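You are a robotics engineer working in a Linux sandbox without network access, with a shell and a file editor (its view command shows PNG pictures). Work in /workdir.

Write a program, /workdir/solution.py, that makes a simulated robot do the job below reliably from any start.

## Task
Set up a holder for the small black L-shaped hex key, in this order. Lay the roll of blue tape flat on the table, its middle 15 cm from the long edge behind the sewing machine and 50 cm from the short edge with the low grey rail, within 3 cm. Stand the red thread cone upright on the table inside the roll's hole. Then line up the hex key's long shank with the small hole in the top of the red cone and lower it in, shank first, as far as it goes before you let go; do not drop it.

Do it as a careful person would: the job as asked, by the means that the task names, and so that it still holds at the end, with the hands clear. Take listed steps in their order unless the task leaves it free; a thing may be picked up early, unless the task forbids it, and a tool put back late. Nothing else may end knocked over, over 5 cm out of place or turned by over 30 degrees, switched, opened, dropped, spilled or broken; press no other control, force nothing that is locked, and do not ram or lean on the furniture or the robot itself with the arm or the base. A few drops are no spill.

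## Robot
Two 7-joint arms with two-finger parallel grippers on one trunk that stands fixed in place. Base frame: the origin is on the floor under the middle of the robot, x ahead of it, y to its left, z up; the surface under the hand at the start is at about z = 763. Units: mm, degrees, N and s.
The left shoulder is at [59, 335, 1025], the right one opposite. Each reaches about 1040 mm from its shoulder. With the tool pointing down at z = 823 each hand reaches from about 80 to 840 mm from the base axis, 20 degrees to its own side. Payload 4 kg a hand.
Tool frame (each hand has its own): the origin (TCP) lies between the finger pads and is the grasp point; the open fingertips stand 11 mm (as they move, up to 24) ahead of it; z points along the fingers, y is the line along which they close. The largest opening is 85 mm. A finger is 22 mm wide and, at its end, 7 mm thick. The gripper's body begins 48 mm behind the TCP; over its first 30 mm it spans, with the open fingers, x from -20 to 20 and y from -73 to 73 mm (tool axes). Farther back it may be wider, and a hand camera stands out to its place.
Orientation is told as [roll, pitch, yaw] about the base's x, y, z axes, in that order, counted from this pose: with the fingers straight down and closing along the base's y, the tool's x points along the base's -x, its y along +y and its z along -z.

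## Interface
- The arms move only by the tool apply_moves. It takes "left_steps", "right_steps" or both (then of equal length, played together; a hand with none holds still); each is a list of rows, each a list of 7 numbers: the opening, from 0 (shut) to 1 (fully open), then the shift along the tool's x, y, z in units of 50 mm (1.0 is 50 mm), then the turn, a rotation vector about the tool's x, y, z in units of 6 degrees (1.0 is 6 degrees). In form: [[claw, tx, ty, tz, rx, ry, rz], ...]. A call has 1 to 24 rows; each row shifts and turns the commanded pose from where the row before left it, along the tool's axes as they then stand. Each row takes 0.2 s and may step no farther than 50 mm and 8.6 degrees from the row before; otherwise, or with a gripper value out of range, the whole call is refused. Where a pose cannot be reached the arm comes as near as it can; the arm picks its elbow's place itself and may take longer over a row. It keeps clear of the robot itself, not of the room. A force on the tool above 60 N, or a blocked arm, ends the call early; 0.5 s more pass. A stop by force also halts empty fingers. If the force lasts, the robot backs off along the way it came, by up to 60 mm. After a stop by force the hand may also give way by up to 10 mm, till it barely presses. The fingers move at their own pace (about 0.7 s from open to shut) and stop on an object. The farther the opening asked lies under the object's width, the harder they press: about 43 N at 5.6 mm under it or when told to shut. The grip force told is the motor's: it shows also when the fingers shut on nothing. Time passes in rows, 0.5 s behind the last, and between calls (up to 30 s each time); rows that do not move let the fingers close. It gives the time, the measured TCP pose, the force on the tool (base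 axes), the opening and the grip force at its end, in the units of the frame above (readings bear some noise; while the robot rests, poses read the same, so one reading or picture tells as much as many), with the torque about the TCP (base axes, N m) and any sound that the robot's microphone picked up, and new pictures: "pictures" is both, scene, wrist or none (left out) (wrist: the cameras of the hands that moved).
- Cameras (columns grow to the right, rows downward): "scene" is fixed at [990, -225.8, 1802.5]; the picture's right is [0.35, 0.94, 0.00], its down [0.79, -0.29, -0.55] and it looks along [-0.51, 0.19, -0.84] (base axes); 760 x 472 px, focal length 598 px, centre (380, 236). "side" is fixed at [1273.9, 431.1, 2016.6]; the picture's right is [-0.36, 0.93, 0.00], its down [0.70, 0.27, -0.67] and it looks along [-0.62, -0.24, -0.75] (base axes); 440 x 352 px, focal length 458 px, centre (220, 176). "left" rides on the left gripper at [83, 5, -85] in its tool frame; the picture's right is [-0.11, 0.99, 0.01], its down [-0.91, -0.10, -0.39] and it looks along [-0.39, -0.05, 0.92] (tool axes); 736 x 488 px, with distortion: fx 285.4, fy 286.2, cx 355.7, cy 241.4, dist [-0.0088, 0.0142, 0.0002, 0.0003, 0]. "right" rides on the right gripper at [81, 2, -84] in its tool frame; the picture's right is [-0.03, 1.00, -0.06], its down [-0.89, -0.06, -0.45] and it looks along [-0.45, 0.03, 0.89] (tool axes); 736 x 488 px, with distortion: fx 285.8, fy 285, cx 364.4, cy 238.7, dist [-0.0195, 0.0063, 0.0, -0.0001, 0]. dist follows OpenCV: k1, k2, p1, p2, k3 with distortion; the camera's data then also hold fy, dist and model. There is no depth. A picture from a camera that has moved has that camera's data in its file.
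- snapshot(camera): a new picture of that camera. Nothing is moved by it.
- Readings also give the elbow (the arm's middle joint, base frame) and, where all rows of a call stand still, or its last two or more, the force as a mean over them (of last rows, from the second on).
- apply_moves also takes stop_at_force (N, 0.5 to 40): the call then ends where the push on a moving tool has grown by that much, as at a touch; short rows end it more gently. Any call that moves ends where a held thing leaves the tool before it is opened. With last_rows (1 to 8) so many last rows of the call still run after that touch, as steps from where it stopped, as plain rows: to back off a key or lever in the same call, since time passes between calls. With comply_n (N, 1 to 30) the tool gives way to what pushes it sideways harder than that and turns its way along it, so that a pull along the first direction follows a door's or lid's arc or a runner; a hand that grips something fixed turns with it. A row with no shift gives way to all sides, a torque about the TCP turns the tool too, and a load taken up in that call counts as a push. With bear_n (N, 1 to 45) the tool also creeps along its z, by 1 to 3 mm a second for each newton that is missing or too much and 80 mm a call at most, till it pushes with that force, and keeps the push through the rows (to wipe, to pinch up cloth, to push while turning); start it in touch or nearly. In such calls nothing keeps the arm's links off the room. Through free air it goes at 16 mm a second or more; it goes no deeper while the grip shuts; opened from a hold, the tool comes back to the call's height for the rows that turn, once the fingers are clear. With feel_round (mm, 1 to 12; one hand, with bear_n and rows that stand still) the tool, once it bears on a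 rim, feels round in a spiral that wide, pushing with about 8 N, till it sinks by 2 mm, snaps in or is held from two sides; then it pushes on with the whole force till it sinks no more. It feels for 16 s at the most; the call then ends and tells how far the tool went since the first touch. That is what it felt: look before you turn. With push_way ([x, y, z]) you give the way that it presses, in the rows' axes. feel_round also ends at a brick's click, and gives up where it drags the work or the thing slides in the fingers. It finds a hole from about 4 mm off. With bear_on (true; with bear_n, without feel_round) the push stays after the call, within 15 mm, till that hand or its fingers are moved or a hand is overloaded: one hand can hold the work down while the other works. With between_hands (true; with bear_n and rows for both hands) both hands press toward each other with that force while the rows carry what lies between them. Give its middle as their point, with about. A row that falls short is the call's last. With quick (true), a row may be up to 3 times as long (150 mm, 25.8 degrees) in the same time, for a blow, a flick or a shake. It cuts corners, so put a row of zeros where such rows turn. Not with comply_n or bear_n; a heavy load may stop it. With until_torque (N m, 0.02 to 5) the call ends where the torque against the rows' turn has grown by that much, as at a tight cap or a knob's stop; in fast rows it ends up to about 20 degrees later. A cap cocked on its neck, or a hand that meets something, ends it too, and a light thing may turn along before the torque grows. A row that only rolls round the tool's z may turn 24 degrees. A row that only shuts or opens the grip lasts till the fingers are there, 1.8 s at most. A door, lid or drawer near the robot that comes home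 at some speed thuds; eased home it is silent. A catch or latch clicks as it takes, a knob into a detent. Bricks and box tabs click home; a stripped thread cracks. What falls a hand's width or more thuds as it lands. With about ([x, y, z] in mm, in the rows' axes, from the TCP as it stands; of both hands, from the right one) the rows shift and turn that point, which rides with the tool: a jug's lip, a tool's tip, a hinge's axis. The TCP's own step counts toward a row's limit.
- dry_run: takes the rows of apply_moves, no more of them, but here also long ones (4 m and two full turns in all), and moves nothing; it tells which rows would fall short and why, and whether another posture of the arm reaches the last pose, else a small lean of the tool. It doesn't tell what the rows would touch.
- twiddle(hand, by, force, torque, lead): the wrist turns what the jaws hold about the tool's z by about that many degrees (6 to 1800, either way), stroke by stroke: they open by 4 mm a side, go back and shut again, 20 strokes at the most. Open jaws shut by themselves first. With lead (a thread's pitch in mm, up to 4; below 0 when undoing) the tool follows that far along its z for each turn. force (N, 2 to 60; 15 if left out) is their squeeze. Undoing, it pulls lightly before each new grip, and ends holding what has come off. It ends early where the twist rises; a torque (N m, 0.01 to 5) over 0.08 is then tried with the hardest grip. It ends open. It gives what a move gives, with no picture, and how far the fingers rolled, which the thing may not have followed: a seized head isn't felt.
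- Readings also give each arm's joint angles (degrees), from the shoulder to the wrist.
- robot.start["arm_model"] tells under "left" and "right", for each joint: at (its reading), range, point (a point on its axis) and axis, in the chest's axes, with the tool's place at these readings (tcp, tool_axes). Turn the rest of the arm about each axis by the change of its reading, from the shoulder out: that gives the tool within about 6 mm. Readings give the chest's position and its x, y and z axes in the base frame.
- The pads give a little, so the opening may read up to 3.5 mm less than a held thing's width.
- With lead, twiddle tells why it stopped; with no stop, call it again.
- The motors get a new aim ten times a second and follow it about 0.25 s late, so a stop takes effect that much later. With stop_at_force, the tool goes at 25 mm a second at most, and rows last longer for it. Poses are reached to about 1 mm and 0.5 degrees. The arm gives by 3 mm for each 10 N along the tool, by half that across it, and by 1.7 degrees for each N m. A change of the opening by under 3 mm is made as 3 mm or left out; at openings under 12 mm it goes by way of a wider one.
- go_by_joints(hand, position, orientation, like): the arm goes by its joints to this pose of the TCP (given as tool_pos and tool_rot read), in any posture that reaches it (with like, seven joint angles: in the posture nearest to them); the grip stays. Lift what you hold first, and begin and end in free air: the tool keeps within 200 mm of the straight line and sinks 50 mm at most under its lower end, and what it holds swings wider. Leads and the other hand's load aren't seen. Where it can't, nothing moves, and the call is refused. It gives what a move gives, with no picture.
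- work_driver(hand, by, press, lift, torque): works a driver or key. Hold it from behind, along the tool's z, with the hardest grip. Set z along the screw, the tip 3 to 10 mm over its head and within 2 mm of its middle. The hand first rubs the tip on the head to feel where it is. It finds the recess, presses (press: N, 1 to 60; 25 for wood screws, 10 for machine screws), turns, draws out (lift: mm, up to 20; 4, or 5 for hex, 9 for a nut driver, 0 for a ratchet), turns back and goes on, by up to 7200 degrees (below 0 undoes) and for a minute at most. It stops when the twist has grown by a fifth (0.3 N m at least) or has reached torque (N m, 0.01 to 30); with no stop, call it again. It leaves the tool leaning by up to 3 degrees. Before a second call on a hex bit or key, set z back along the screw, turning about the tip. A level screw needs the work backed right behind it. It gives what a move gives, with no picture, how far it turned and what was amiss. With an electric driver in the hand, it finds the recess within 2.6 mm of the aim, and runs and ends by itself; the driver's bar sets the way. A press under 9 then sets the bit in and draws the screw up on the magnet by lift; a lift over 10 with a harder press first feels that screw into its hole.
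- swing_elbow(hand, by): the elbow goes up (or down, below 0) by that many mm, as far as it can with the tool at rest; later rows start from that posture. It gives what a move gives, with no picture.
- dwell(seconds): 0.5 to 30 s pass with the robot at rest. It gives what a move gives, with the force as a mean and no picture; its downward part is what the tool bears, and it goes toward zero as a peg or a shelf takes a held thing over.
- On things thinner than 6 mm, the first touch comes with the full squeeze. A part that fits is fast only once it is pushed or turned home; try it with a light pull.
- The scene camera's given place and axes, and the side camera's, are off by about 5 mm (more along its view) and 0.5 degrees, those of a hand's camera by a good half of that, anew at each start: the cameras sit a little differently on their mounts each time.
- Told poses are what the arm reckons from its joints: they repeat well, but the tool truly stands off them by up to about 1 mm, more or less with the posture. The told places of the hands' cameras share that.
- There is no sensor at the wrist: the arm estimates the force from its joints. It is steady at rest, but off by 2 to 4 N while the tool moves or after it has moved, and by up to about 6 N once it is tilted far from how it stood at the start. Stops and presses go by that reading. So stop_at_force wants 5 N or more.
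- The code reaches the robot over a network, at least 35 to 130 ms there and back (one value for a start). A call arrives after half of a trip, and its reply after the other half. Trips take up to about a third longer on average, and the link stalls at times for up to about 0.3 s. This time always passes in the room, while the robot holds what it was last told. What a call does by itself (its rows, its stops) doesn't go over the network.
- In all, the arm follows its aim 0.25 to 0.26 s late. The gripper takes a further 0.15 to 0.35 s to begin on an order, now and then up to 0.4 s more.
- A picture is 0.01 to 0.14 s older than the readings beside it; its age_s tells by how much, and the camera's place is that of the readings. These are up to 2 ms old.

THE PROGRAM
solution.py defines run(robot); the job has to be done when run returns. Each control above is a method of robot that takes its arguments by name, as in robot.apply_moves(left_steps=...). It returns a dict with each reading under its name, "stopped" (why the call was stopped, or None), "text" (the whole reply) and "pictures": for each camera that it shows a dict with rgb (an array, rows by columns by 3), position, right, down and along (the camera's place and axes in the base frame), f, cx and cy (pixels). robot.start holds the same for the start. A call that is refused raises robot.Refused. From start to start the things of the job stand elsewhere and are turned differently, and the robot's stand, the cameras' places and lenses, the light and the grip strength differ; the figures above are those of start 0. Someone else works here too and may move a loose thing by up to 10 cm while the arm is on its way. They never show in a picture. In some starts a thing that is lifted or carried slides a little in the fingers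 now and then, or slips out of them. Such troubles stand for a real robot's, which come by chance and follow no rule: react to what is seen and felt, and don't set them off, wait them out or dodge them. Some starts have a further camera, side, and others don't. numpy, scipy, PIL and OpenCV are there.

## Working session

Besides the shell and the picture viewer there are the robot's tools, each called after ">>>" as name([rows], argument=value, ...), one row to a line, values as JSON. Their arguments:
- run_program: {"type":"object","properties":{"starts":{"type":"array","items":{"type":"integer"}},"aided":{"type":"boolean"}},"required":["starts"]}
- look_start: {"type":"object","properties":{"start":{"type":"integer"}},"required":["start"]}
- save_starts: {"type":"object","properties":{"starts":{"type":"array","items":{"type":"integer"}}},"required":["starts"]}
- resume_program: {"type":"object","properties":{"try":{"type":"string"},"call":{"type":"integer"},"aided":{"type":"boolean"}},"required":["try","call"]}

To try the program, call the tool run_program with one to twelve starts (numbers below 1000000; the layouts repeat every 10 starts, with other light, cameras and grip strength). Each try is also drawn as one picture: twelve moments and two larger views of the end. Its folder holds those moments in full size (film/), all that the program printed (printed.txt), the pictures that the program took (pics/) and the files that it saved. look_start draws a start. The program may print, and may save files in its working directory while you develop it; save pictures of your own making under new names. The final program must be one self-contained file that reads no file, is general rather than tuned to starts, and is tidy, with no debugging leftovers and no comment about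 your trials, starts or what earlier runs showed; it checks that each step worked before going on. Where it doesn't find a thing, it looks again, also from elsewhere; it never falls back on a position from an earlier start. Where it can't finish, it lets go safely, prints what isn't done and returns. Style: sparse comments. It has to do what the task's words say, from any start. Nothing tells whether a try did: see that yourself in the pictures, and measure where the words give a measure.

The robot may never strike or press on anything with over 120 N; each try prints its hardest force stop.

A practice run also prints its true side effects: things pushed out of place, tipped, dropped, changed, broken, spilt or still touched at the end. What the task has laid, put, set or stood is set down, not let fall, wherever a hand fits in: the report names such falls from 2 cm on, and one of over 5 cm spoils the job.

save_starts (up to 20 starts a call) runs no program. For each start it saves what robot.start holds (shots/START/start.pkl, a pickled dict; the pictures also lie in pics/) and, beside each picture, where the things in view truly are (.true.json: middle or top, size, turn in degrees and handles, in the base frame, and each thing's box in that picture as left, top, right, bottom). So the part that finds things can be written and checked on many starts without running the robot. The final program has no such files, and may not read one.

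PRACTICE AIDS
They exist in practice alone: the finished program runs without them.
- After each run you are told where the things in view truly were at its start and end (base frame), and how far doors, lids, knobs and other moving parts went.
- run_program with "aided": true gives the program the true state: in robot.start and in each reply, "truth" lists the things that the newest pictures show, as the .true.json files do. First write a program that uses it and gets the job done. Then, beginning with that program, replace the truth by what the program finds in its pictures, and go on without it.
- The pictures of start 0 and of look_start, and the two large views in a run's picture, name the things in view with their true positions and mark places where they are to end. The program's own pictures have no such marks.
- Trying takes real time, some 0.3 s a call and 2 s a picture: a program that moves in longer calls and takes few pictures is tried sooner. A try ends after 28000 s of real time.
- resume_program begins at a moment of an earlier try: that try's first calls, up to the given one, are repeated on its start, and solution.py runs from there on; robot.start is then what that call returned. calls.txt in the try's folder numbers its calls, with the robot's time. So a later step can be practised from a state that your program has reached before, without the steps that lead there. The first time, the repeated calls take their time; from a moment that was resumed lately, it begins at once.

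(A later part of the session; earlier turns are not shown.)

```bash
cd /workdir && ls -la . dev && cat dev/p1_base.py dev/p2_view.py
```

```text
.:
total 40
drwxr-xr-x  7 agent agent 4096 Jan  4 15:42 .
drwxr-xr-x 22 root  root  4096 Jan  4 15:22 ..
drwxr-xr-x  2 agent agent 4096 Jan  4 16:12 dev
drwxr-xr-x  2 agent agent 4096 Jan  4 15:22 pics
drwxr-xr-x  5 agent agent 4096 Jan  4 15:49 runs
drwxr-xr-x 42 agent agent 4096 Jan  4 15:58 shots
-rw-r--r--  1 agent agent 9134 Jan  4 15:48 solution.py
drwxr-xr-x  3 agent agent 4096 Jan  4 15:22 start0

dev:
total 10812
drwxr-xr-x 2 agent agent    4096 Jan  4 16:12 .
drwxr-xr-x 7 agent agent    4096 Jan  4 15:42 ..
-rw-r--r-- 1 agent agent     684 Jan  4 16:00 common.py
-rw-r--r-- 1 agent agent    1801 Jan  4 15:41 e1.py
-rw-r--r-- 1 agent agent    3641 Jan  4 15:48 e2.py
-rw-r--r-- 1 agent agent    1796 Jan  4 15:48 kin0.py
-rw-r--r-- 1 agent agent    3697 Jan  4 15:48 lib0.py
-rw-r--r-- 1 agent agent 3005772 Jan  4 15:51 m1.png
-rw-r--r-- 1 agent agent 3026332 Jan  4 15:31 m2.png
-rw-r--r-- 1 agent agent 3175515 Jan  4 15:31 m3.png
-rw-r--r-- 1 agent agent     622 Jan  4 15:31 mont.py
-rw-r--r-- 1 agent agent    1961 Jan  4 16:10 p1_base.py
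-rw-r--r-- 1 agent agent    8757 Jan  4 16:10 p2_view.py
-rw-r--r-- 1 agent agent   14065 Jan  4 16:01 p3_things.py
-rw-r--r-- 1 agent agent    4767 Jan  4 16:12 p4_kin.py
-rw-r--r-- 1 agent agent    1226 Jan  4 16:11 t_bias.py
-rw-r--r-- 1 agent agent    1499 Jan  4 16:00 t_cal.py
-rw-r--r-- 1 agent agent    1241 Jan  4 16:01 t_find.py
-rw-r--r-- 1 agent agent     877 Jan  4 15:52 t_fing.py
-rw-r--r-- 1 agent agent     674 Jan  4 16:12 t_kin.py
-rw-r--r-- 1 agent agent    1999 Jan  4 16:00 t_prof.py
-rw-r--r-- 1 agent agent     901 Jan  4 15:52 view0.py
-rw-r--r-- 1 agent agent 1750492 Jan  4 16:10 z.png
-rw-r--r-- 1 agent agent     758 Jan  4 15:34 zoom.py
"""Sets up the hex key's holder: tape roll to its place, red cone into the roll, key into the cone.

Units are mm, degrees and N, in the base frame. A pose is a pair (position, axes as columns).
"""
from dataclasses import dataclass, replace
from functools import cached_property
from itertools import product

import cv2
import numpy as np
from scipy.ndimage import gaussian_filter1d, map_coordinates
from scipy.spatial import cKDTree
from scipy.spatial.transform import Rotation

UP = np.array([0.0, 0.0, 1.0])
TOOL_DOWN = np.diag([-1.0, 1.0, -1.0])
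FULL_OPENING = 85.0
ROUGH_TABLE_Z = 760.0
GOAL_FROM_RAIL_EDGE = 500.0
GOAL_FROM_BACK_EDGE = 150.0
STRIP = (1220.0, 480.0)  # the part of the table behind the sewing machine


class Setback(Exception):
    """A step did not work; the scene has to be looked at again."""


# ---------------------------------------------------------------- geometry

def norm(v):
    return np.linalg.norm(v, axis=-1)


def unit(v):
    v = np.asarray(v, float)
    return v / np.maximum(norm(v), 1e-9)[..., None]


def level(v):
    return np.asarray(v, float) * [1, 1, 0]


def heading(degrees):
    a = np.radians(degrees)
    return np.stack([np.cos(a), np.sin(a), np.zeros_like(a)], -1)


def spin(degrees_vector):
    return Rotation.from_rotvec(degrees_vector, degrees=True).as_matrix()


def angle(a, b):
    return np.degrees(np.arccos(np.clip(unit(a) @ unit(b), -1, 1)))


def swing_onto(a, b):
    return spin(unit(np.cross(a, b)) * angle(a, b))


def axes(z, x):
    z = unit(z)
    x = unit(x - z * (x @ z))
    return np.column_stack([x, np.cross(z, x), z])


def spokes(axis, count):
    other = heading(0.0) if abs(axis[0]) < 0.8 else heading(90.0)
    return heading(np.arange(count) * 360.0 / count) @ axes(axis, other).T


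def tip_reach(opening):
    """How far the fingertips stand ahead of the TCP."""
    return np.interp(opening, [0, 15, 30, 45, 60, 72, 85], [24.2, 24.0, 23.2, 21.4, 18.5, 15.2, 11.0])


# ---------------------------------------------------------------- pictures

class View:
    """A picture with its camera. mount corrects the camera's told place, in its own axes."""

    def __init__(self, picture, mount=(0.0, 0.0, 0.0), weight=1.0):
        self.axes = np.array([picture[k] for k in ("right", "down", "along")], float)
        self.place = np.asarray(picture["position"], float) + np.asarray(mount) @ self.axes
        self.focal = np.array([picture["f"], picture.get("fy", picture["f"])], float)
        self.centre = np.array([picture["cx"], picture["cy"]], float) - 0.5
        self.dist = np.asarray(picture.get("dist", np.zeros(5)), float)
        self.weight = weight
        rgb = cv2.GaussianBlur(np.asarray(picture["rgb"], np.float32), (0, 0), 0.6)
        self.size = np.array(rgb.shape[1::-1])
        some = rgb[::4, ::4].reshape(-1, 3)
        low = some.min(1)
        pale = some[(low >= 0.7 * np.percentile(low, 95)) & (low > 0.55 * some.max(1))]
        self.rgb = rgb / (np.median(pale, 0) if len(pale) else np.float32(180))

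    def project(self, points):
        local = (np.asarray(points) - self.place) @ self.axes.T
        depth = np.maximum(local[..., 2], 1.0)
        x, y = local[..., 0] / depth, local[..., 1] / depth
        k1, k2, p1, p2, k3 = self.dist
        r2 = np.minimum(x * x + y * y, 3.2)
        gain = 1 + r2 * (k1 + r2 * (k2 + r2 * k3)) + 2 * np.clip(p1 * y + p2 * x, -0.02, 0.02)
        return np.stack([x * gain + p2 * r2, y * gain + p1 * r2], -1) * self.focal + self.centre

    def on_plane(self, pixel, z):
        ray = np.append((pixel - self.centre) / self.focal, 1.0)
        for _ in range(5):
            ray[:2] += (pixel - self.project(self.place + 100 * ray @ self.axes)) / self.focal
        ray = ray @ self.axes
        return self.place + ray * (z - self.place[2]) / min(ray[2], -1e-3)

    def covers(self, pixels, margin=2):
        return np.all((pixels >= margin) & (pixels <= self.size - 1 - margin), -1)

    def pixels_per_mm(self, point):
        return self.focal[0] / max((point - self.place) @ self.axes[2], 20.0)

    def seen_at(self, image, points):
        return sample(image, self.project(points), "constant")

    @cached_property
    def bright(self):
        return self.rgb.max(2)

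    @cached_property
    def blueness(self):
        r, g, b = np.moveaxis(self.rgb, 2, 0)
        return (b - r - np.maximum(g - b, 0)) / (b + r + 0.15)

    @cached_property
    def redness(self):
        r, g, b = np.moveaxis(self.rgb, 2, 0)
        return (r - np.maximum(g, b) - np.maximum(g - b, 0)) / (r + g + 0.12)

    @cached_property
    def bare(self):
        """1 where the picture looks like the pale table top."""
        low = self.rgb.min(2)
        return ((low > 0.4) & (low > 0.72 * self.bright)).astype(np.float32)

    def dark_lines(self, width):
        """Contrast of dark lines up to that many pixels wide, and the brightness beside them."""
        size = 2 * int(width * 0.6 + 3) + 1
        beside = cv2.morphologyEx(self.bright, cv2.MORPH_CLOSE,
                                  cv2.getStructuringElement(cv2.MORPH_ELLIPSE, (size, size)))
        lines = (beside - self.bright) / (beside + 0.1)
        return cv2.GaussianBlur(lines, (0, 0), max(0.3 * width, 0.4)), beside


def sample(image, pixels, mode="nearest"):
    return map_coordinates(image, [pixels[..., 1], pixels[..., 0]], order=1, mode=mode)


def peaks(scores):
    """Sub-sample index of the highest value in each row."""
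    rows = np.arange(len(scores))
    at = np.clip(scores.argmax(1), 1, scores.shape[1] - 2)
    a, b, c = scores[rows, at - 1], scores[rows, at], scores[rows, at + 1]
    return at + np.clip(0.5 * (c - a) / np.maximum(2 * b - a - c, 1e-9), -1, 1)


def find_edges(view, image, pixels, normals, reach, least):
    """Offsets along the normals to where the image falls off, and which of them count."""
    steps = np.arange(-reach - 2, reach + 2.25, 0.5)
    values = sample(image, pixels[:, None] + normals[:, None] * steps[:, None])
    drop = values[:, :-8] - values[:, 8:]
    rough = steps[4:-4][(drop * (1 - 0.3 * (steps[4:-4] / reach) ** 2)).argmax(1)]
    near = rough[:, None] + np.arange(-4, 4.25, 0.5)
    across = pixels[:, None] + normals[:, None] * near[..., None]
    colours = np.stack([sample(view.rgb[..., k], across) for k in range(3)], -1)
    change = colours[:, 11] - colours[:, 5]
    slope = (gaussian_filter1d(colours, 1.0, axis=1, order=1) * change[:, None]).sum(-1)
    offsets = rough - 2 + 0.5 * peaks(slope[:, 4:13])
    return offsets, (drop.max(1) > least) & view.covers(pixels, reach)


def find_ridges(view, image, pixels, normals, reach, least):
    steps = np.arange(-reach, reach + 0.25, 0.5)
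    values = sample(image, pixels[:, None] + normals[:, None] * steps[:, None])
    offsets = -reach + 0.5 * peaks(values)
    return offsets, (values.max(1) > least) & (abs(offsets) < reach - 0.5) & view.covers(pixels, reach)


@dataclass
class Outline:
    """Model points (by index) to be matched in one view, along normals in its picture."""
    index: np.ndarray
    normals: np.ndarray
    image: np.ndarray
    least: float
    find: object = find_edges
    weight: float = 1.0


def picture_normals(view, points, along, outward):
    pixels = view.project(points)
    normals = unit(view.project(points + along) - pixels)[:, ::-1] * [1, -1]
    side = ((view.project(points + outward) - pixels) * normals).sum(1)
    return normals * np.where(side < 0, -1, 1)[:, None]


def fit(points_of, outlines_of, views, spread, reaches):
    """Fits a model's parameters (0 at first, with that spread) to its outlines in the views.

    Returns them and, for each view, the share of the outline that lies where the model has it.
    """
    spread = np.asarray(spread, float)
    x = np.zeros(len(spread))
    for reach_mm in reaches:
        points = points_of(x)
        nudged = np.array([points_of(x + 0.01 * step) for step in np.diag(spread)])
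        slopes, gaps, weights, owners = [], [], [], []
        for k, view in enumerate(views):
            pixels = view.project(points)
            motion = (view.project(nudged) - pixels) * 100
            reach = float(np.clip(np.ceil(reach_mm * view.pixels_per_mm(points.mean(0))), 3, 40))
            for o in outlines_of(x, view):
                gap, found = o.find(view, o.image, pixels[o.index], o.normals, reach, o.least)
                slopes.append((motion[:, o.index] * o.normals).sum(-1).T)
                gaps.append(gap)
                weights.append(found * o.weight * view.weight)
                owners.append(np.full((len(gap), 2), (k, reach)))
        slopes, gaps, weights, owners = map(np.concatenate, (slopes, gaps, weights, owners))
        left = gaps
        for share in (0.6, 0.4, 0.25, 0.15, 0.15):
            w = weights / (1 + (left / np.maximum(share * owners[:, 1], 0.8)) ** 2) ** 2
            step = np.linalg.solve(slopes.T * w @ slopes + np.eye(len(x)), slopes.T @ (w * gaps) - x / spread)
            left = gaps - slopes @ step
        x = x + step * spread
    matched = (weights > 0) & (abs(left) < 2.0)
    return x, [matched[owners[:, 0] == k].mean() for k in range(len(views))]


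def calibrate(views, tool):
    """The correction to a hand camera's told place, from where its pictures show the open pads.

    tool is the hand's pose at the first view.
    """
    edges = [((9.7, 44.0, 10.8), (9.7, 49.0, 10.8), (1, 0, 0), 10),
             ((6.5, 41.9, 10.8), (-6.0, 41.9, 10.8), (0, -1, 0), 10),
             ((-11.1, 42.6, 5.0), (-11.1, 42.6, -20.0), (0, -1, 0), 14),
             ((9.7, 50.0, 9.5), (9.7, 50.0, 3.0), (0, 1, 0), 5)]
    points, along, outward = (np.concatenate(part) for part in zip(*[
        (np.linspace(a, b, n), np.tile(unit(np.subtract(b, a)), (n, 1)), np.tile(out, (n, 1)))
        for a, b, out, n in edges]))
    points, along, outward = (np.concatenate([p, p * [1, -1, 1]]) @ tool[1].T for p in (points, along, outward))
    points = points + tool[0]
    view = views[0]
    view.rgb = np.mean([v.rgb for v in views], 0)
    dark = -np.log(view.rgb.max(2) + 0.1)
    normals = picture_normals(view, points, along, outward)
    shifts = np.array(list(product(np.arange(-9, 9.1, 0.75), np.arange(-9, 9.1, 0.75), np.arange(-18, 18.1, 1.5))))
    pixels = view.project(points - (shifts @ view.axes)[:, None])
    drop = sample(dark, pixels - 2 * normals) - sample(dark, pixels + 2 * normals)
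    rough = shifts[np.clip(drop, -0.1, 0.6).mean(1).argmax()]
    fine, shares = fit(lambda x: points - (rough + x) @ view.axes,
                       lambda x, _: [Outline(np.arange(len(points)), normals, dark, 0.15)],
                       [view], [3, 3, 3], (1, 1))
    return rough + fine, shares[0]
```

```bash
cd /workdir && cat dev/p3_things.py dev/p4_kin.py
```

```text
# ---------------------------------------------------------------- the things

def silhouette(view, points, count=60):
    """Indices of the points that lie on their convex outline in the view, and its normals there."""
    pixels = view.project(points)
    hull = cv2.convexHull(pixels.astype(np.float32))[:, 0].astype(float)
    sides = np.roll(hull, -1, 0) - hull
    ends = np.cumsum(norm(sides))
    at = (np.arange(count) + 0.5) * ends[-1] / count
    k = np.searchsorted(ends, at)
    along = unit(sides[k])
    normals = along[:, ::-1] * [1, -1]
    apart = pixels - (hull[k] + sides[k] - along * (ends[k] - at)[:, None])[:, None]
    merit = (apart * normals[:, None]).sum(-1) - 0.05 * abs((apart * along[:, None]).sum(-1))
    return merit.argmax(1), normals


def circles(radii, heights, count):
    ring = heading(np.arange(count) * 360.0 / count)
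    return np.concatenate([ring * r + UP * z for r, z in zip(radii, heights)])


@dataclass(eq=False)
class Thing:
    origin: np.ndarray
    axes: np.ndarray
    size: np.ndarray

    @cached_property
    def points(self):
        return self.origin + self.shape() @ self.axes.T

    @property
    def axis(self):
        return self.axes[:, 2]

    def carried(self, start, end):
        """The thing after the hand that holds it has gone from one pose to another."""
        turn = end[1] @ start[1].T
        return replace(self, origin=end[0] + turn @ (self.origin - start[0]), axes=turn @ self.axes)

    def refined(self, views, shift, tilt=0.01, size=0.01, reaches=(6, 3, 2), about=None):
        """Fitted to the views, with the given freedom along and around the axes of the pose about."""
        pivot, frame = about or (self.origin, np.eye(3))

        def varied(x):
            turn = spin(frame @ x[3:6])
            return replace(self, origin=pivot + frame @ x[:3] + turn @ (self.origin - pivot),
                           axes=turn @ self.axes, size=self.size + x[6:])

        spread = np.concatenate([np.ones(3) * shift, np.ones(3) * tilt, np.ones(len(self.size)) * size])
        x, shares = fit(lambda x: varied(x).points, lambda x, view: varied(x).outlines(view), views, spread, reaches)
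        return varied(x), shares

    def inner_edge(self, view, image, least, count):
        """The outline of a hole in the top: the last points of the shape."""
        index = np.arange(len(self.points))[-count:]
        rim = self.points[index]
        inward = unit(rim.mean(0) - rim)
        return Outline(index, picture_normals(view, rim, np.cross(self.axis, inward), inward), image, least)


class Roll(Thing):
    """The origin is the middle of its underside, the size its outer radius."""
    CORE, HOLE, HEIGHT = 0.728, 0.675, 0.445  # as shares of the radius

    @property
    def radius(self):
        return self.size[0]

    @property
    def top(self):
        return self.origin + self.axis * self.HEIGHT * self.radius

    def shape(self):
        side = circles([1, 1, 1], np.linspace(0, self.HEIGHT, 3), 90)
        return np.concatenate([side, circles([self.CORE], [self.HEIGHT], 60)]) * self.radius

    def outlines(self, view):
        return [Outline(*silhouette(view, self.points[:-60]), view.blueness, 0.1, weight=0.5),
                self.inner_edge(view, view.blueness, 0.1, 60)]


class Cone(Thing):
    """The origin is the middle of its foot, the size its height."""
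    HEIGHT, FOOT_RADIUS = 118.0, 34.0

    @property
    def top(self):
        return self.origin + self.axis * self.size[0]

    @property
    def upright(self):
        return angle(self.axis, UP) < 8

    def shape(self):
        heights = np.concatenate([[8.0], np.linspace(11, 106, 14), [108.0]])
        thread = circles(np.interp(heights, [8, 11, 106, 108], [31.5, 33.0, 21.5, 20.0]), heights, 60)
        return np.concatenate([thread, circles([9.0], [self.HEIGHT], 24)]) * self.size[0] / self.HEIGHT

    def outlines(self, view):
        found = [Outline(*silhouette(view, self.points[:-24]), view.redness, 0.08)]
        if angle(view.place - self.top, self.axis) < 60 and view.pixels_per_mm(self.top) > 0.9:
            found.append(self.inner_edge(view, np.log(view.rgb.min(2) + 0.15), 0.15, 24))
        return found


class Key(Thing):
    """The origin is its corner; x runs along the shank, y along the short arm, the size is their lengths."""
    LENGTHS, THICKNESS = (93.5, 34.5), 3.0

    @property
    def shank(self):
        return self.axes[:, 0]

    @property
    def arm(self):
        return self.axes[:, 1]

    @property
    def tip(self):
        return self.origin + self.shank * self.size[0]

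    def shape(self):
        shank, arm = np.diag([*self.size, 0])[:2]
        return np.concatenate([np.outer(np.linspace(0.08, 0.94, 24), shank),
                               np.outer(np.linspace(0.2, 0.88, 10), arm), [shank, arm]])

    def outlines(self, view):
        lines, _ = view.dark_lines(self.THICKNESS * view.pixels_per_mm(self.points.mean(0)))
        ways = np.array([self.shank] * 24 + [self.arm] * 10 + [self.shank, self.arm])
        along = unit(view.project(self.points + ways) - view.project(self.points))
        return [Outline(np.arange(34), along[:34, ::-1] * [1, -1], lines, 0.1, find_ridges),
                Outline(np.arange(34, 36), along[34:], lines, 0.08, weight=2.0)]


@dataclass(eq=False)
class Table:
    """corner: where the back edge meets the rail's edge; along runs down the back edge, inward away from it."""
    corner: np.ndarray
    inward: np.ndarray

    @property
    def along(self):
        return np.cross(UP, self.inward)

    @property
    def z(self):
        return self.corner[2]

    def point(self, along, inward, height=0.0):
        return self.corner + np.stack(np.broadcast_arrays(along, inward, height), -1) @ [self.along, self.inward, UP]

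    def local(self, points):
        return (points - self.corner) @ np.column_stack([self.along, self.inward, UP])

    def under(self, point):
        return level(point) + UP * self.z

    def on_strip(self, points, margin=0.0):
        place = self.local(points)[..., :2]
        return np.all((place >= margin) & (place <= np.array(STRIP) - margin), -1)


def floor_plan(z, step):
    x, y = np.meshgrid(np.arange(0, 1400, step), np.arange(-1000, 1000, step))
    return np.stack([x, y, np.full(x.shape, z)], -1)


def locate_roll(views, z, z_spread, table=None):
    """Looks for a blue ring with a hole that is not blue."""
    step = 4.0
    grid = floor_plan(z + 24, step)
    radius = np.hypot(*np.mgrid[-24:25, -24:25]) * step
    ring, hole, around = (radius > 42) & (radius < 53), radius < 30, (radius > 82) & (radius < 94)
    pattern = (ring / ring.sum() - hole / hole.sum() - 0.5 * around / around.sum()).astype(np.float32)
    votes = sum(np.maximum(cv2.filter2D(v.seen_at(np.float32(v.blueness > 0.14), grid), -1, pattern) - 0.2, 0)
                for v in views)
    if table:
        votes = votes * table.on_strip(grid)
    if votes.max() < 0.3:
        return None
    roll = Roll(grid.reshape(-1, 3)[votes.argmax()] - UP * 24, np.eye(3), np.array([56.0]))
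    roll, shares = roll.refined(views, (15, 15, z_spread), size=5, reaches=(14, 10, 6, 4))
    return roll if max(shares) > 0.4 else None


def locate_table(views, z, inside):
    """Finds the back edge, which the things lie along, and the short edge at its rail end."""
    step = 3.0
    grid = floor_plan(z, step)
    places, normals, weights = [], [], []
    for view in views:
        low = view.rgb.min(2)
        light = cv2.GaussianBlur(view.seen_at(np.minimum(low, 1.0), grid), (0, 0), 1.0)
        slope = np.stack([cv2.Sobel(light, cv2.CV_32F, 1, 0), cv2.Sobel(light, cv2.CV_32F, 0, 1)], -1)
        edge = cv2.Canny(*(np.int16(s * 500) for s in np.moveaxis(slope, 2, 0)), 120, 180, L2gradient=True) > 0
        place, normal = grid[edge], np.pad(unit(slope[edge]), ((0, 0), (0, 1)))
        keep = view.covers(view.project(place - 12 * normal))
        keep &= view.seen_at(low, place - 12 * normal) < 0.72 * view.seen_at(low, place + 12 * normal)
        for depth in (12, 30, 60):
            keep &= view.seen_at(view.bare, place + depth * normal) > 0.5
        from_outside = ((view.place - place) * normal).sum(1) < 0
        places.append(place[keep])
        normals.append(normal[keep])
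        weights.append(np.where(from_outside[keep], 0.3, 1.0) * np.sqrt(view.weight))
    places, normals, weights = map(np.concatenate, (places, normals, weights))

    def best_line(way, usable, farthest):
        depth = (inside - places) @ way
        facing = usable & (normals @ way > 0.95)
        votes = np.histogram(depth[facing], np.arange(0, farthest, 3.0), weights=weights[facing])[0]
        votes = np.convolve(votes, [0.3, 0.6, 0.9, 1, 0.9, 0.6, 0.3], "same")
        return votes.max() * step, facing & (abs(depth - 3.0 * votes.argmax() - 1.5) < 12)

    inward = max(heading(np.arange(-100, 100, 0.5)), key=lambda way: best_line(way, True, STRIP[1])[0])
    length, back = best_line(inward, True, STRIP[1])
    if length < 250:
        return None
    middle = np.average(places[back], 0, weights[back])
    along = np.cross(UP, inward)
    lean = np.polyfit((places[back] - middle) @ along, (places[back] - middle) @ inward, 1, w=weights[back])[0]
    inward = unit(inward - lean * along)
    along, depth = np.cross(UP, inward), (places - middle) @ inward
    length, side = best_line(along, (depth > 10) & (depth < 260), STRIP[0])
    if length < 60:
        return None
    return Table(middle + along * np.average((places[side] - middle) @ along, weights=weights[side] ** 2), inward)


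def red_overlap(cone, views):
    """How well the cone's thread covers what is red around it, summed over the views."""
    total = 0.0
    for view in views:
        pixels = view.project(cone.points[:-24:4])
        if view.covers(pixels).mean() < 0.5:
            continue
        margin = 15 * view.pixels_per_mm(cone.origin)
        low = np.maximum(pixels.min(0) - margin, 0).astype(int)
        high = np.minimum(pixels.max(0) + margin, view.size).astype(int)
        red = view.redness[low[1]:high[1], low[0]:high[0]] > 0.17
        model = cv2.fillConvexPoly(np.zeros(red.shape, np.uint8), cv2.convexHull(np.int32(pixels - low + 0.5)), 1) > 0
        total += ((red & model).sum() / max((red | model).sum(), 1)) ** 2
    return total


def locate_cone(views, table, height=Cone.HEIGHT):
    """Tries the cone, standing and lying, at each red patch over the table."""
    guesses = []
    for view in views:
        red = cv2.morphologyEx(np.uint8(view.redness > 0.2), cv2.MORPH_OPEN, np.ones((3, 3), np.uint8))
        _, _, stats, middles = cv2.connectedComponentsWithStats(red)
        for area, pixel in zip(stats[1:, cv2.CC_STAT_AREA], middles[1:]):
            standing, lying = view.on_plane(pixel, table.z + 52), view.on_plane(pixel, table.z + 29)
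            if table.on_strip(standing, -20) and 900 < area / view.pixels_per_mm(standing) ** 2 < 16000:
                guesses.append((standing, UP))
                guesses += [(lying, unit(way - 0.12 * UP)) for way in heading(np.arange(0, 360, 20.0))]
    cones = [Cone(middle - 52 * axis, axes(axis, spokes(axis, 1)[0]), np.array([height])) for middle, axis in guesses]
    if not cones:
        return None
    cone = max(cones, key=lambda c: red_overlap(c, views))
    cone, _ = cone.refined(views, (15, 15, 8), 12, reaches=(16, 12, 8, 5, 4))
    if cone.upright and cone.origin[2] < table.z + 12:
        cone = replace(cone, origin=table.under(cone.origin + 52 * cone.axis), axes=np.eye(3))
    cone, shares = cone.refined(views, (5, 5, 0.5), reaches=(5, 3))
    return cone if max(shares) > 0.45 else None


def key_in_view(view, table, area, height):
    """The best match of a dark L that lies flat within an area of the table, and its contrast."""
    step = 1.5
    (a0, i0), (a1, i1) = area
    grid = table.point(*np.meshgrid(np.arange(a0, a1, step), np.arange(i0, i1, step)), height)
    seen = view.covers(view.project(grid))
    if not seen.any():
        return None, 0.0
    lines, beside = view.dark_lines(Key.THICKNESS * view.pixels_per_mm(np.median(grid[seen], 0)))
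    plan = np.minimum(view.seen_at(lines * (beside > 0.35), grid), 0.4)
    plan = cv2.GaussianBlur(cv2.dilate(plan, np.ones((3, 3), np.uint8)), (0, 0), 0.7) - cv2.blur(plan, (15, 15))

    def mean_along(degrees, start, end):
        reach = int(end / step) + 2
        kernel = np.zeros((2 * reach + 1,) * 2, np.float32)
        cells = np.int32(reach + 0.5 + np.outer(np.arange(start, end, 0.5) / step, heading(degrees)[:2]))
        np.add.at(kernel, (cells[:, 1], cells[:, 0]), 1 / len(cells))
        return cv2.filter2D(plan, -1, kernel, borderType=cv2.BORDER_CONSTANT)

    best = (None, 0.0)
    for first in np.arange(0, 90, 3.0):
        turns = first + np.arange(4) * 90.0
        near = [mean_along(a, 5, 31) for a in turns]
        ways = heading(turns) @ [table.along, table.inward, UP]
        for k in range(4):
            shank = np.minimum(near[k], mean_along(turns[k], 35, 88)) - np.maximum(near[k - 2], 0)
            for j in ((k + 1) % 4, (k - 1) % 4):
                score = np.minimum(shank, near[j] - np.maximum(near[j - 2], 0)) + 0.1 * (shank + near[j])
                if score.max() > best[1]:
                    frame = np.column_stack([ways[k], ways[j], np.cross(ways[k], ways[j])])
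                    best = Key(grid.reshape(-1, 3)[score.argmax()], frame, np.array(Key.LENGTHS)), score.max()
    return best


def locate_key(views, table, near=None, height=Key.THICKNESS / 2):
    area = np.array([(-10.0, -10.0), STRIP])
    if near is not None:
        area = np.clip(table.local(near)[:2] + [[-200], [200]], *area)
    found = [(*key_in_view(view, table, area, height), view) for view in views]
    for key, contrast, view in sorted(found, key=lambda f: -f[1]):
        if contrast > 0.06:
            key, shares = key.refined([view], (5, 5, 0.01), (0.01, 0.01, 4), 3, reaches=(6, 5, 4))
            if shares[0] > 0.7:
                return key
    return None


# ---------------------------------------------------------------- the arms' kinematics

def line(start, end, step=30.0, turn_step=7.0, long_way=False):
    """Evenly spaced poses after start, up to end."""
    turn = Rotation.from_matrix(end[1] @ start[1].T).as_rotvec(degrees=True)
    if long_way:
        turn = turn - 360 * unit(turn)
    count = int(max(1, np.ceil(norm(end[0] - start[0]) / step), np.ceil(norm(turn) / turn_step)))
    shares = np.arange(1, count + 1)[:, None] / count
    return list(zip(start[0] + shares * (end[0] - start[0]), spin(shares * turn) @ start[1]))


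def route(poses, step=30.0, turn_step=7.0):
    return [pose for a, b in zip(poses, poses[1:]) for pose in line(a, b, step, turn_step)]


def shifted(pose, by):
    return pose[0] + by, pose[1]


def backed(pose, by):
    return shifted(pose, -by * pose[1][:, 2])


def zyz_angles(matrix, branch):
    return [np.arctan2(branch * matrix[1, 2], branch * matrix[0, 2]), branch * np.arccos(np.clip(matrix[2, 2], -1, 1)),
            np.arctan2(branch * matrix[2, 1], -branch * matrix[2, 0])]


class Chain:
    """One arm's joints, turned back to where they all read zero and the arm points straight up."""

    def __init__(self, start, side):
        model = start["arm_model"][side]
        chest = np.array(start["chest axes"], float)
        points = np.array([*model["point"], model["tcp"]]) @ chest + start["chest position"]
        ways = unit(np.array([*model["axis"], *model["tool_axes"]]) @ chest)
        for k, reading in enumerate(model["at"]):
            back = spin(-reading * ways[k]).T
            points[k + 1:] = (points[k + 1:] - points[k]) @ back + points[k]
            ways[k + 1:] = ways[k + 1:] @ back
        self.base, self.links = points[0], np.diff(points, axis=0)
        self.ways, self.tool = ways[:7], axes(ways[9], ways[7])
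        self.crosses = np.cross(np.eye(3), self.ways[:, None])
        self.shoulder = level(points[0]) + UP * points[1, 2]
        self.upper, self.fore, self.hand = np.diff(points[1::2, 2])
        self.limits = np.array(model["range"], float).T

    def forward(self, joints):
        """The tool's pose, a point on each joint's axis, and these axes."""
        a = np.radians(joints)[:, None, None]
        turns = np.eye(3) + np.sin(a) * self.crosses + (1 - np.cos(a)) * (self.crosses @ self.crosses)
        frame, points, ways = np.eye(3), [self.base], []
        for turn, link, way in zip(turns, self.links, self.ways):
            frame = frame @ turn
            ways.append(frame @ way)
            points.append(points[-1] + frame @ link)
        return (points[-1], frame @ self.tool), np.array(points[:7]), np.array(ways)

    def slack(self, joints):
        return np.minimum(joints - self.limits[0], self.limits[1] - joints).min()

    def postures(self, pose, swings=(0.0,)):
        """Joint angles for a pose, with the elbow swung by the given angles from straight up."""
        reach = backed(pose, self.hand)[0] - self.shoulder
        out = (self.upper ** 2 - self.fore ** 2 + reach @ reach) / (2 * norm(reach))
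        if abs(out) >= self.upper:
            return []
        way, found = unit(reach), []
        for swing in swings:
            rise = spin(way * swing) @ axes(way, UP)[:, 0]
            upper = way * out + rise * np.sqrt(self.upper ** 2 - out ** 2)
            hinge = np.cross(rise, way)
            shoulder, elbow = (axes(link, np.cross(hinge, link)) for link in (upper, reach - upper))
            first = min((zyz_angles(shoulder, branch) for branch in (1, -1)), key=lambda q: abs(q[2]))
            for branch in (1, -1):
                last = zyz_angles(elbow.T @ pose[1] @ self.tool.T, branch)
                joints = np.array([*np.degrees(first), angle(upper, reach - upper), *np.degrees(last)])
                found.append(joints * np.sign(self.ways.sum(1)))
        return [joints for joints in found if self.slack(joints) > 5]

    def track(self, joints, poses, slack=3.0):
        """Joint angles along the poses with the least joint motion; None if they run into a limit."""
        found = []
        for position, frame in poses:
            for _ in range(6):
                (tcp, tool), points, ways = self.forward(joints)
                error = np.concatenate([position - tcp, 100 * np.cross(tool.T, frame.T).sum(0)])
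                if norm(error) < 2:
                    break
                slopes = np.vstack([np.cross(ways, tcp - points).T, 200 * ways.T])
                joints = joints + np.degrees(slopes.T @ np.linalg.solve(slopes @ slopes.T + 25 * np.eye(6), error))
            else:
                return None
            if self.slack(joints) < slack:
                return None
            found.append(joints)
        return found
```

```bash
cd /workdir && cat dev/common.py dev/t_find.py dev/lib0.py dev/e2.py dev/mont.py
```

```text
import pickle,time,glob,json,sys
sys.path.insert(0,'dev')
from mont import mont
for f in sorted(glob.glob('dev/p[0-9]_*.py')): exec(compile(open(f).read(),f,'exec'))
np.set_printoptions(precision=2,suppress=True,linewidth=160)
def tool(d,h): return np.array(d[h+'_tool_pos']), Rotation.from_euler('xyz', d[h + '_tool_rot'], degrees=True).as_matrix() @ TOOL_DOWN
def start(s): return pickle.load(open(f'shots/{s}/start.pkl','rb'))
def mounts(d): return {h:calibrate([View(d['pictures'][h])],tool(d,h))[0] for h in ('left','right')}
def truth(s):
    T={}
    for f in glob.glob(f'shots/{s}/pics/*.true.json'):
        for o in json.load(open(f))['things']: T[o['name']]=o
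    return T
exec(open('dev/common.py').read())
for s in (map(int,sys.argv[1:]) if sys.argv[1:] else range(40)):
    d=start(s);M=mounts(d);T=truth(s)
    vs=[View(p,M[c]) if c in M else View(p,weight=0.05) for c,p in d['pictures'].items()]
    t0=time.time()
    roll=locate_roll(vs,760,20); t1=time.time()
    leaf=T["table's back leaf"]; U=heading(leaf['yaw']);V=np.cross(U,UP); goal=leaf['top']-90*U+15*V
    tb=locate_table(vs,roll.origin[2],roll.origin); t2=time.time()
    if tb is None: print(s,'no table'); continue
    cone=locate_cone(vs,tb); t3=time.time()
    k=T['hex key'];kx=heading(k['yaw']);ky=np.cross(UP,kx);kc=k['centre']+kx*46-ky*16.5
    ks=[key_in_view(v,tb,np.array([(-10.0, -10.0), STRIP]),1.5) for v in vs]; t4=time.time()
    key=locate_key(vs[1:2],tb)
    print(s,'roll',roll.origin-[*T['masking tape']['centre'][:2],leaf['top'][2]],'%.1f'%(2*roll.radius-T['masking tape']['size'][0]),'goal',(tb.point(500,150)-goal)[:2].round(),'cone',cone and (cone.origin-T['red thread cone']['centre'])[:2].round(1),cone and cone.upright,
      'key',key and (key.origin-kc)[:2].round(1),key and key.size.round(1),' '.join('%.2f%s'%(c,'' if a and norm(a.origin-kc)<30 else 'X') for a,c in ks),flush=True)
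print(np.diff([t0,t1,t2,t3,t4]))
import pickle
import numpy as np
import cv2
from scipy.spatial.transform import Rotation as Rot

DOWN = np.diag([-1.0, 1.0, -1.0])
UP = np.array([0.0, 0.0, 1.0])
np.set_printoptions(precision=2, suppress=True, linewidth=160)

def unit(v):
    v = np.asarray(v, float)
    return v / np.linalg.norm(v)

def turn(axis, deg):
    return Rot.from_rotvec(unit(axis) * np.radians(deg)).as_matrix()

def axes_zx(z, x):
    z = unit(z); x = np.asarray(x, float); x = unit(x - z * (x @ z))
    return np.column_stack([x, np.cross(z, x), z])

class Bot:
    def __init__(s, robot):
        s.r = robot; s.last = robot.start; s.grip = {h: min(1, robot.start[h + '_grip_width'] / 85) if robot.start[h+'_grasp_force'] < 5 else 0.0 for h in ('left', 'right')}; s.n = 0
    def pose(s, h):
        return np.array(s.last[h + '_tool_pos'], float), Rot.from_euler('xyz', s.last[h + '_tool_rot'], degrees=True).as_matrix() @ DOWN
    def rows(s, h, p, R, step=30, ang=7):
        p0, R0 = s.pose(h)
        p = p0 if p is None else np.array(p, float); R = R0 if R is None else R
        rv = Rot.from_matrix(R0.T @ R).as_rotvec()
        n = int(max(1, np.ceil(np.linalg.norm(p - p0) / step), np.ceil(np.degrees(np.linalg.norm(rv)) / ang)))
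        rows = []
        for i in range(n):
            Ri = R0 @ Rot.from_rotvec(rv * i / n).as_matrix()
            rows.append([s.grip[h]] + list(Ri.T @ (p - p0) / n / 50) + list(np.degrees(rv) / n / 6))
        return [[float(v) for v in r] for r in rows], p, R
    def move(s, h, p=None, R=None, g=None, step=30, ang=7, tag='', **kw):
        if g is not None: s.grip[h] = g / 85
        rows, p, R = s.rows(h, p, R, step, ang)
        for i in range(0, len(rows), 24):
            s.last = s.r.apply_moves(**{h + '_steps': rows[i:i + 24]}, **kw)
            if s.last['stopped']: break
        q, Q = s.pose(h)
        print(tag, h, 't', s.last['time'], 'to', p, 'err', q - p, 'ang %.2f' % np.degrees(Rot.from_matrix(Q.T @ R).magnitude()), 'F', s.last[h + '_ft_force'], 'w', s.last[h + '_grip_width'], s.last[h + '_grasp_force'], 'q', s.last[h + '_joint angles'], 'stop', (s.last['stopped'] or '')[:150])
        s.log()
        return s.last
    def log(s):
        if 'truth' not in s.last: return
        s.T = getattr(s, 'T', {})
        for n, x in things(s.last).items():
            if n in ('masking tape', 'red thread cone', 'hex key', 'blue thread cone'):
                o = s.T.get(n)
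                if o is None or o['centre'] != x['centre'] or o['tilt'] != x['tilt']:
                    print('       *', n, x['centre'], 'yaw', x['yaw'], 'tilt', x['tilt'], x['foot_top_z'], x.get('handles', ''))
            s.T[n] = x
    def jump(s, h, p, R, swing=0):
        c = Chain(s.r.start, h)
        q0 = np.array(s.last[h + '_joint angles'])
        q = c.solve(np.array(p, float), R, swing)[0]
        s.last = s.r.go_by_joints(hand=h, position=[float(v) for v in p], orientation=[float(v) for v in Rot.from_matrix(R @ DOWN).as_euler('xyz', degrees=True)], like=[float(v) for v in q])
        print('jump', h, 't', s.last['time'], np.array(p), 'err', s.pose(h)[0] - p, 'like', q, 'got', s.last[h + '_joint angles'], s.last['stopped'])
        s.log()
        return s.last
    def snap(s, c, name=''):
        o = s.r.snapshot(camera=c); s.n += 1
        pickle.dump({'pic': o['pictures'][c], 'state': {k: v for k, v in s.last.items() if k != 'pictures'}, 'truth': o.get('truth')}, open('s%02d_%s_%s.pkl' % (s.n, c, name), 'wb'))
        return o

def things(o):
    t = o['truth']
    if isinstance(t, dict):
        t = t.get('things') or [x for v in t.values() for x in (v['things'] if isinstance(v, dict) else v)]
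    return {x['name']: x for x in t}
def run(robot):
    b = Bot(robot); b.log(); T = b.T
    leaf = T["table's back leaf"]; zt = leaf['top'][2]; a = np.radians(leaf['yaw'])
    U = np.array([np.cos(a), np.sin(a), 0]); V = np.cross(U, UP)
    goal = np.array(leaf['top']) - 90 * U + 15 * V
    def at(n, h): return np.array(T[n]['centre'][:2] + [zt + h])
    # tape
    r = T['masking tape']['size'][0] * 0.42
    R = axes_zx(-UP, V)
    if np.linalg.norm(at('red thread cone', 0) - goal) < 100: goal = goal - U * 15
    b.move('left', [350, 420, 1150])
    b.jump('right', at('masking tape', 200) - U * r, R)
    b.move('right', at('masking tape', 100) - U * r, R, g=45)
    b.snap('right', 'tape')
    b.move('right', at('masking tape', 60) - U * r, R)
    b.move('right', at('masking tape', 60) - U * r, R)
    b.move('right', at('masking tape', 28) - U * r, R, step=5, stop_at_force=8)
    b.move('right', g=0)
    b.move('right', at('masking tape', 48) - U * r, R, step=10)
    b.snap('right', 'tapeheld')
    p = b.pose('right')[0]; q = goal + UP * 48 - U * r
    for k in (1, 2, 3): b.move('right', p + (q - p) * k / 3, R, step=20)
    b.move('right', q - UP * 25, R, step=3, stop_at_force=6)
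    b.move('right', g=45)
    b.move('right', q + UP * 200, R)
    b.move('right', q + UP * 250 - U * 200, R)
    # cone
    b.jump('left', at('red thread cone', 300), R)
    b.move('left', at('red thread cone', 200), R, g=70)
    b.snap('left', 'cone')
    b.move('left', at('red thread cone', 155), R)
    b.move('left', at('red thread cone', 155), R)
    b.snap('left', 'cone')
    b.move('left', at('red thread cone', 105), R, step=5, stop_at_force=8)
    b.move('left', g=0)
    b.snap('left', 'coneheld')
    b.move('left', at('red thread cone', 140), R, step=10)
    p = b.pose('left')[0]; q = at('masking tape', 140)
    for k in (1, 2, 3): b.move('left', p + (q - p) * k / 3, R, step=20)
    q = at('masking tape', 140)
    b.move('left', q, R)
    b.snap('left', 'coneover')
    b.move('left', q - UP * 42, R, step=3, stop_at_force=6)
    b.move('left', g=70)
    b.move('left', q + UP * 60, R)
    b.snap('left', 'conein')
    b.move('left', q + UP * 200 + U * 250, R)
    # key
    def keypose(h):
        key = T['hex key']
        a = np.radians(key['yaw']); kx = np.array([np.cos(a), np.sin(a), 0]); ky = np.cross(UP, kx)
        corner = at('hex key', h) + kx * 46 - ky * 16.5
        return corner + ky * 30, axes_zx(-UP, -ky)
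    b.jump('right', *keypose(200))
    b.move('right', *keypose(110), g=20)
    b.snap('right', 'key')
    b.move('right', *keypose(50))
    b.move('right', *keypose(50))
    b.snap('right', 'key')
    b.move('right', *keypose(15), step=2, stop_at_force=6)
    b.move('right', g=0)
    p, R = b.pose('right')
    b.move('right', p + UP * 20, step=10)
    b.snap('right', 'keyheld')
    S = goal - U * 170
    b.move('right', S + UP * 150, step=20)
    b.jump('right', S + UP * 150, axes_zx(-UP, V), 20)
    R2 = axes_zx(U, V)
    b.move('right', S + UP * 225, R2, ang=5)
    b.snap('right', 'keyup')
    tcp = at('red thread cone', 225) - U * 22.5 - V * 32
    b.move('right', tcp, R2, step=20)
    b.move('left', at('red thread cone', 215) + U * 130 - V * 20, axes_zx(-UP - U * 0.5, V))
    b.snap('right', 'keyover'); b.snap('left', 'keyover')
    b.move('right', tcp - UP * 90, R2, step=5, stop_at_force=6)
    b.move('right', tcp - UP * 112, R2, step=1.5, stop_at_force=5)
    b.snap('right', 'keyin'); b.snap('left', 'keyin')
    b.move('right', g=16)
    p = b.pose('right')[0]
    b.move('right', p - V * 8 - U * 30, step=5)
    b.snap('right', 'keydone'); b.snap('left', 'keydone')
    b.move('right', p - U * 120 + UP * 100)
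import sys,cv2,numpy as np
def mont(files,out,cols=2,scale=1.0):
    ims=[cv2.imread(f) if isinstance(f,str) else f for f in files]
    h=max(i.shape[0] for i in ims);w=max(i.shape[1] for i in ims)
    rows=(len(ims)+cols-1)//cols
    M=np.zeros((rows*h,cols*w,3),np.uint8)
    for k,i in enumerate(ims):
        M[(k//cols)*h:(k//cols)*h+i.shape[0],(k%cols)*w:(k%cols)*w+i.shape[1]]=i
    if scale!=1: M=cv2.resize(M,None,fx=scale,fy=scale,interpolation=cv2.INTER_AREA if scale<1 else cv2.INTER_CUBIC)
    cv2.imwrite(out,M)
if __name__=='__main__':
    mont(sys.argv[4:],sys.argv[1],int(sys.argv[2]),float(sys.argv[3]))
```

```bash
cd /workdir && ls shots/0 shots/0/pics runs/003_start0 runs/003_start6 && python dev/mont.py dev/m1.png 3 0.85 $(for s in 0 1 2 3 4 5; do ls shots/$s/pics/*scene.png; done) && python dev/mont.py dev/m2.png 2 1 $(for s in 6 7 8 9; do ls shots/$s/pics/*scene.png; done)
```

```text
runs/003_start0:
calls.txt
film
film.png
pics
printed.txt
s01_right_tape.pkl
s02_right_tapeheld.pkl
s03_left_cone.pkl
s04_left_cone.pkl
s05_left_coneheld.pkl
s06_left_coneover.pkl
s07_left_conein.pkl
s08_right_key.pkl
s09_right_key.pkl
s10_right_keyheld.pkl
s11_right_keyup.pkl
s12_right_keyover.pkl
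s13_left_keyover.pkl
s14_right_keyin.pkl
s15_left_keyin.pkl
s16_right_keydone.pkl
s17_left_keydone.pkl
solution.py

runs/003_start6:
calls.txt
film
film.png
pics
printed.txt
s01_right_tape.pkl
s02_right_tapeheld.pkl
s03_left_cone.pkl
s04_left_cone.pkl
s05_left_coneheld.pkl
s06_left_coneover.pkl
s07_left_conein.pkl
s08_right_key.pkl
s09_right_key.pkl
s10_right_keyheld.pkl
s11_right_keyup.pkl
s12_right_keyover.pkl
s13_left_keyover.pkl
s14_right_keyin.pkl
s15_left_keyin.pkl
s16_right_keydone.pkl
s17_left_keydone.pkl
solution.py

shots/0:
pics
start.pkl

shots/0/pics:
000_left.json
000_left.png
000_left.true.json
000_right.json
000_right.png
000_right.true.json
000_scene.json
000_scene.png
000_scene.true.json
000_side.json
000_side.png
000_side.true.json
```

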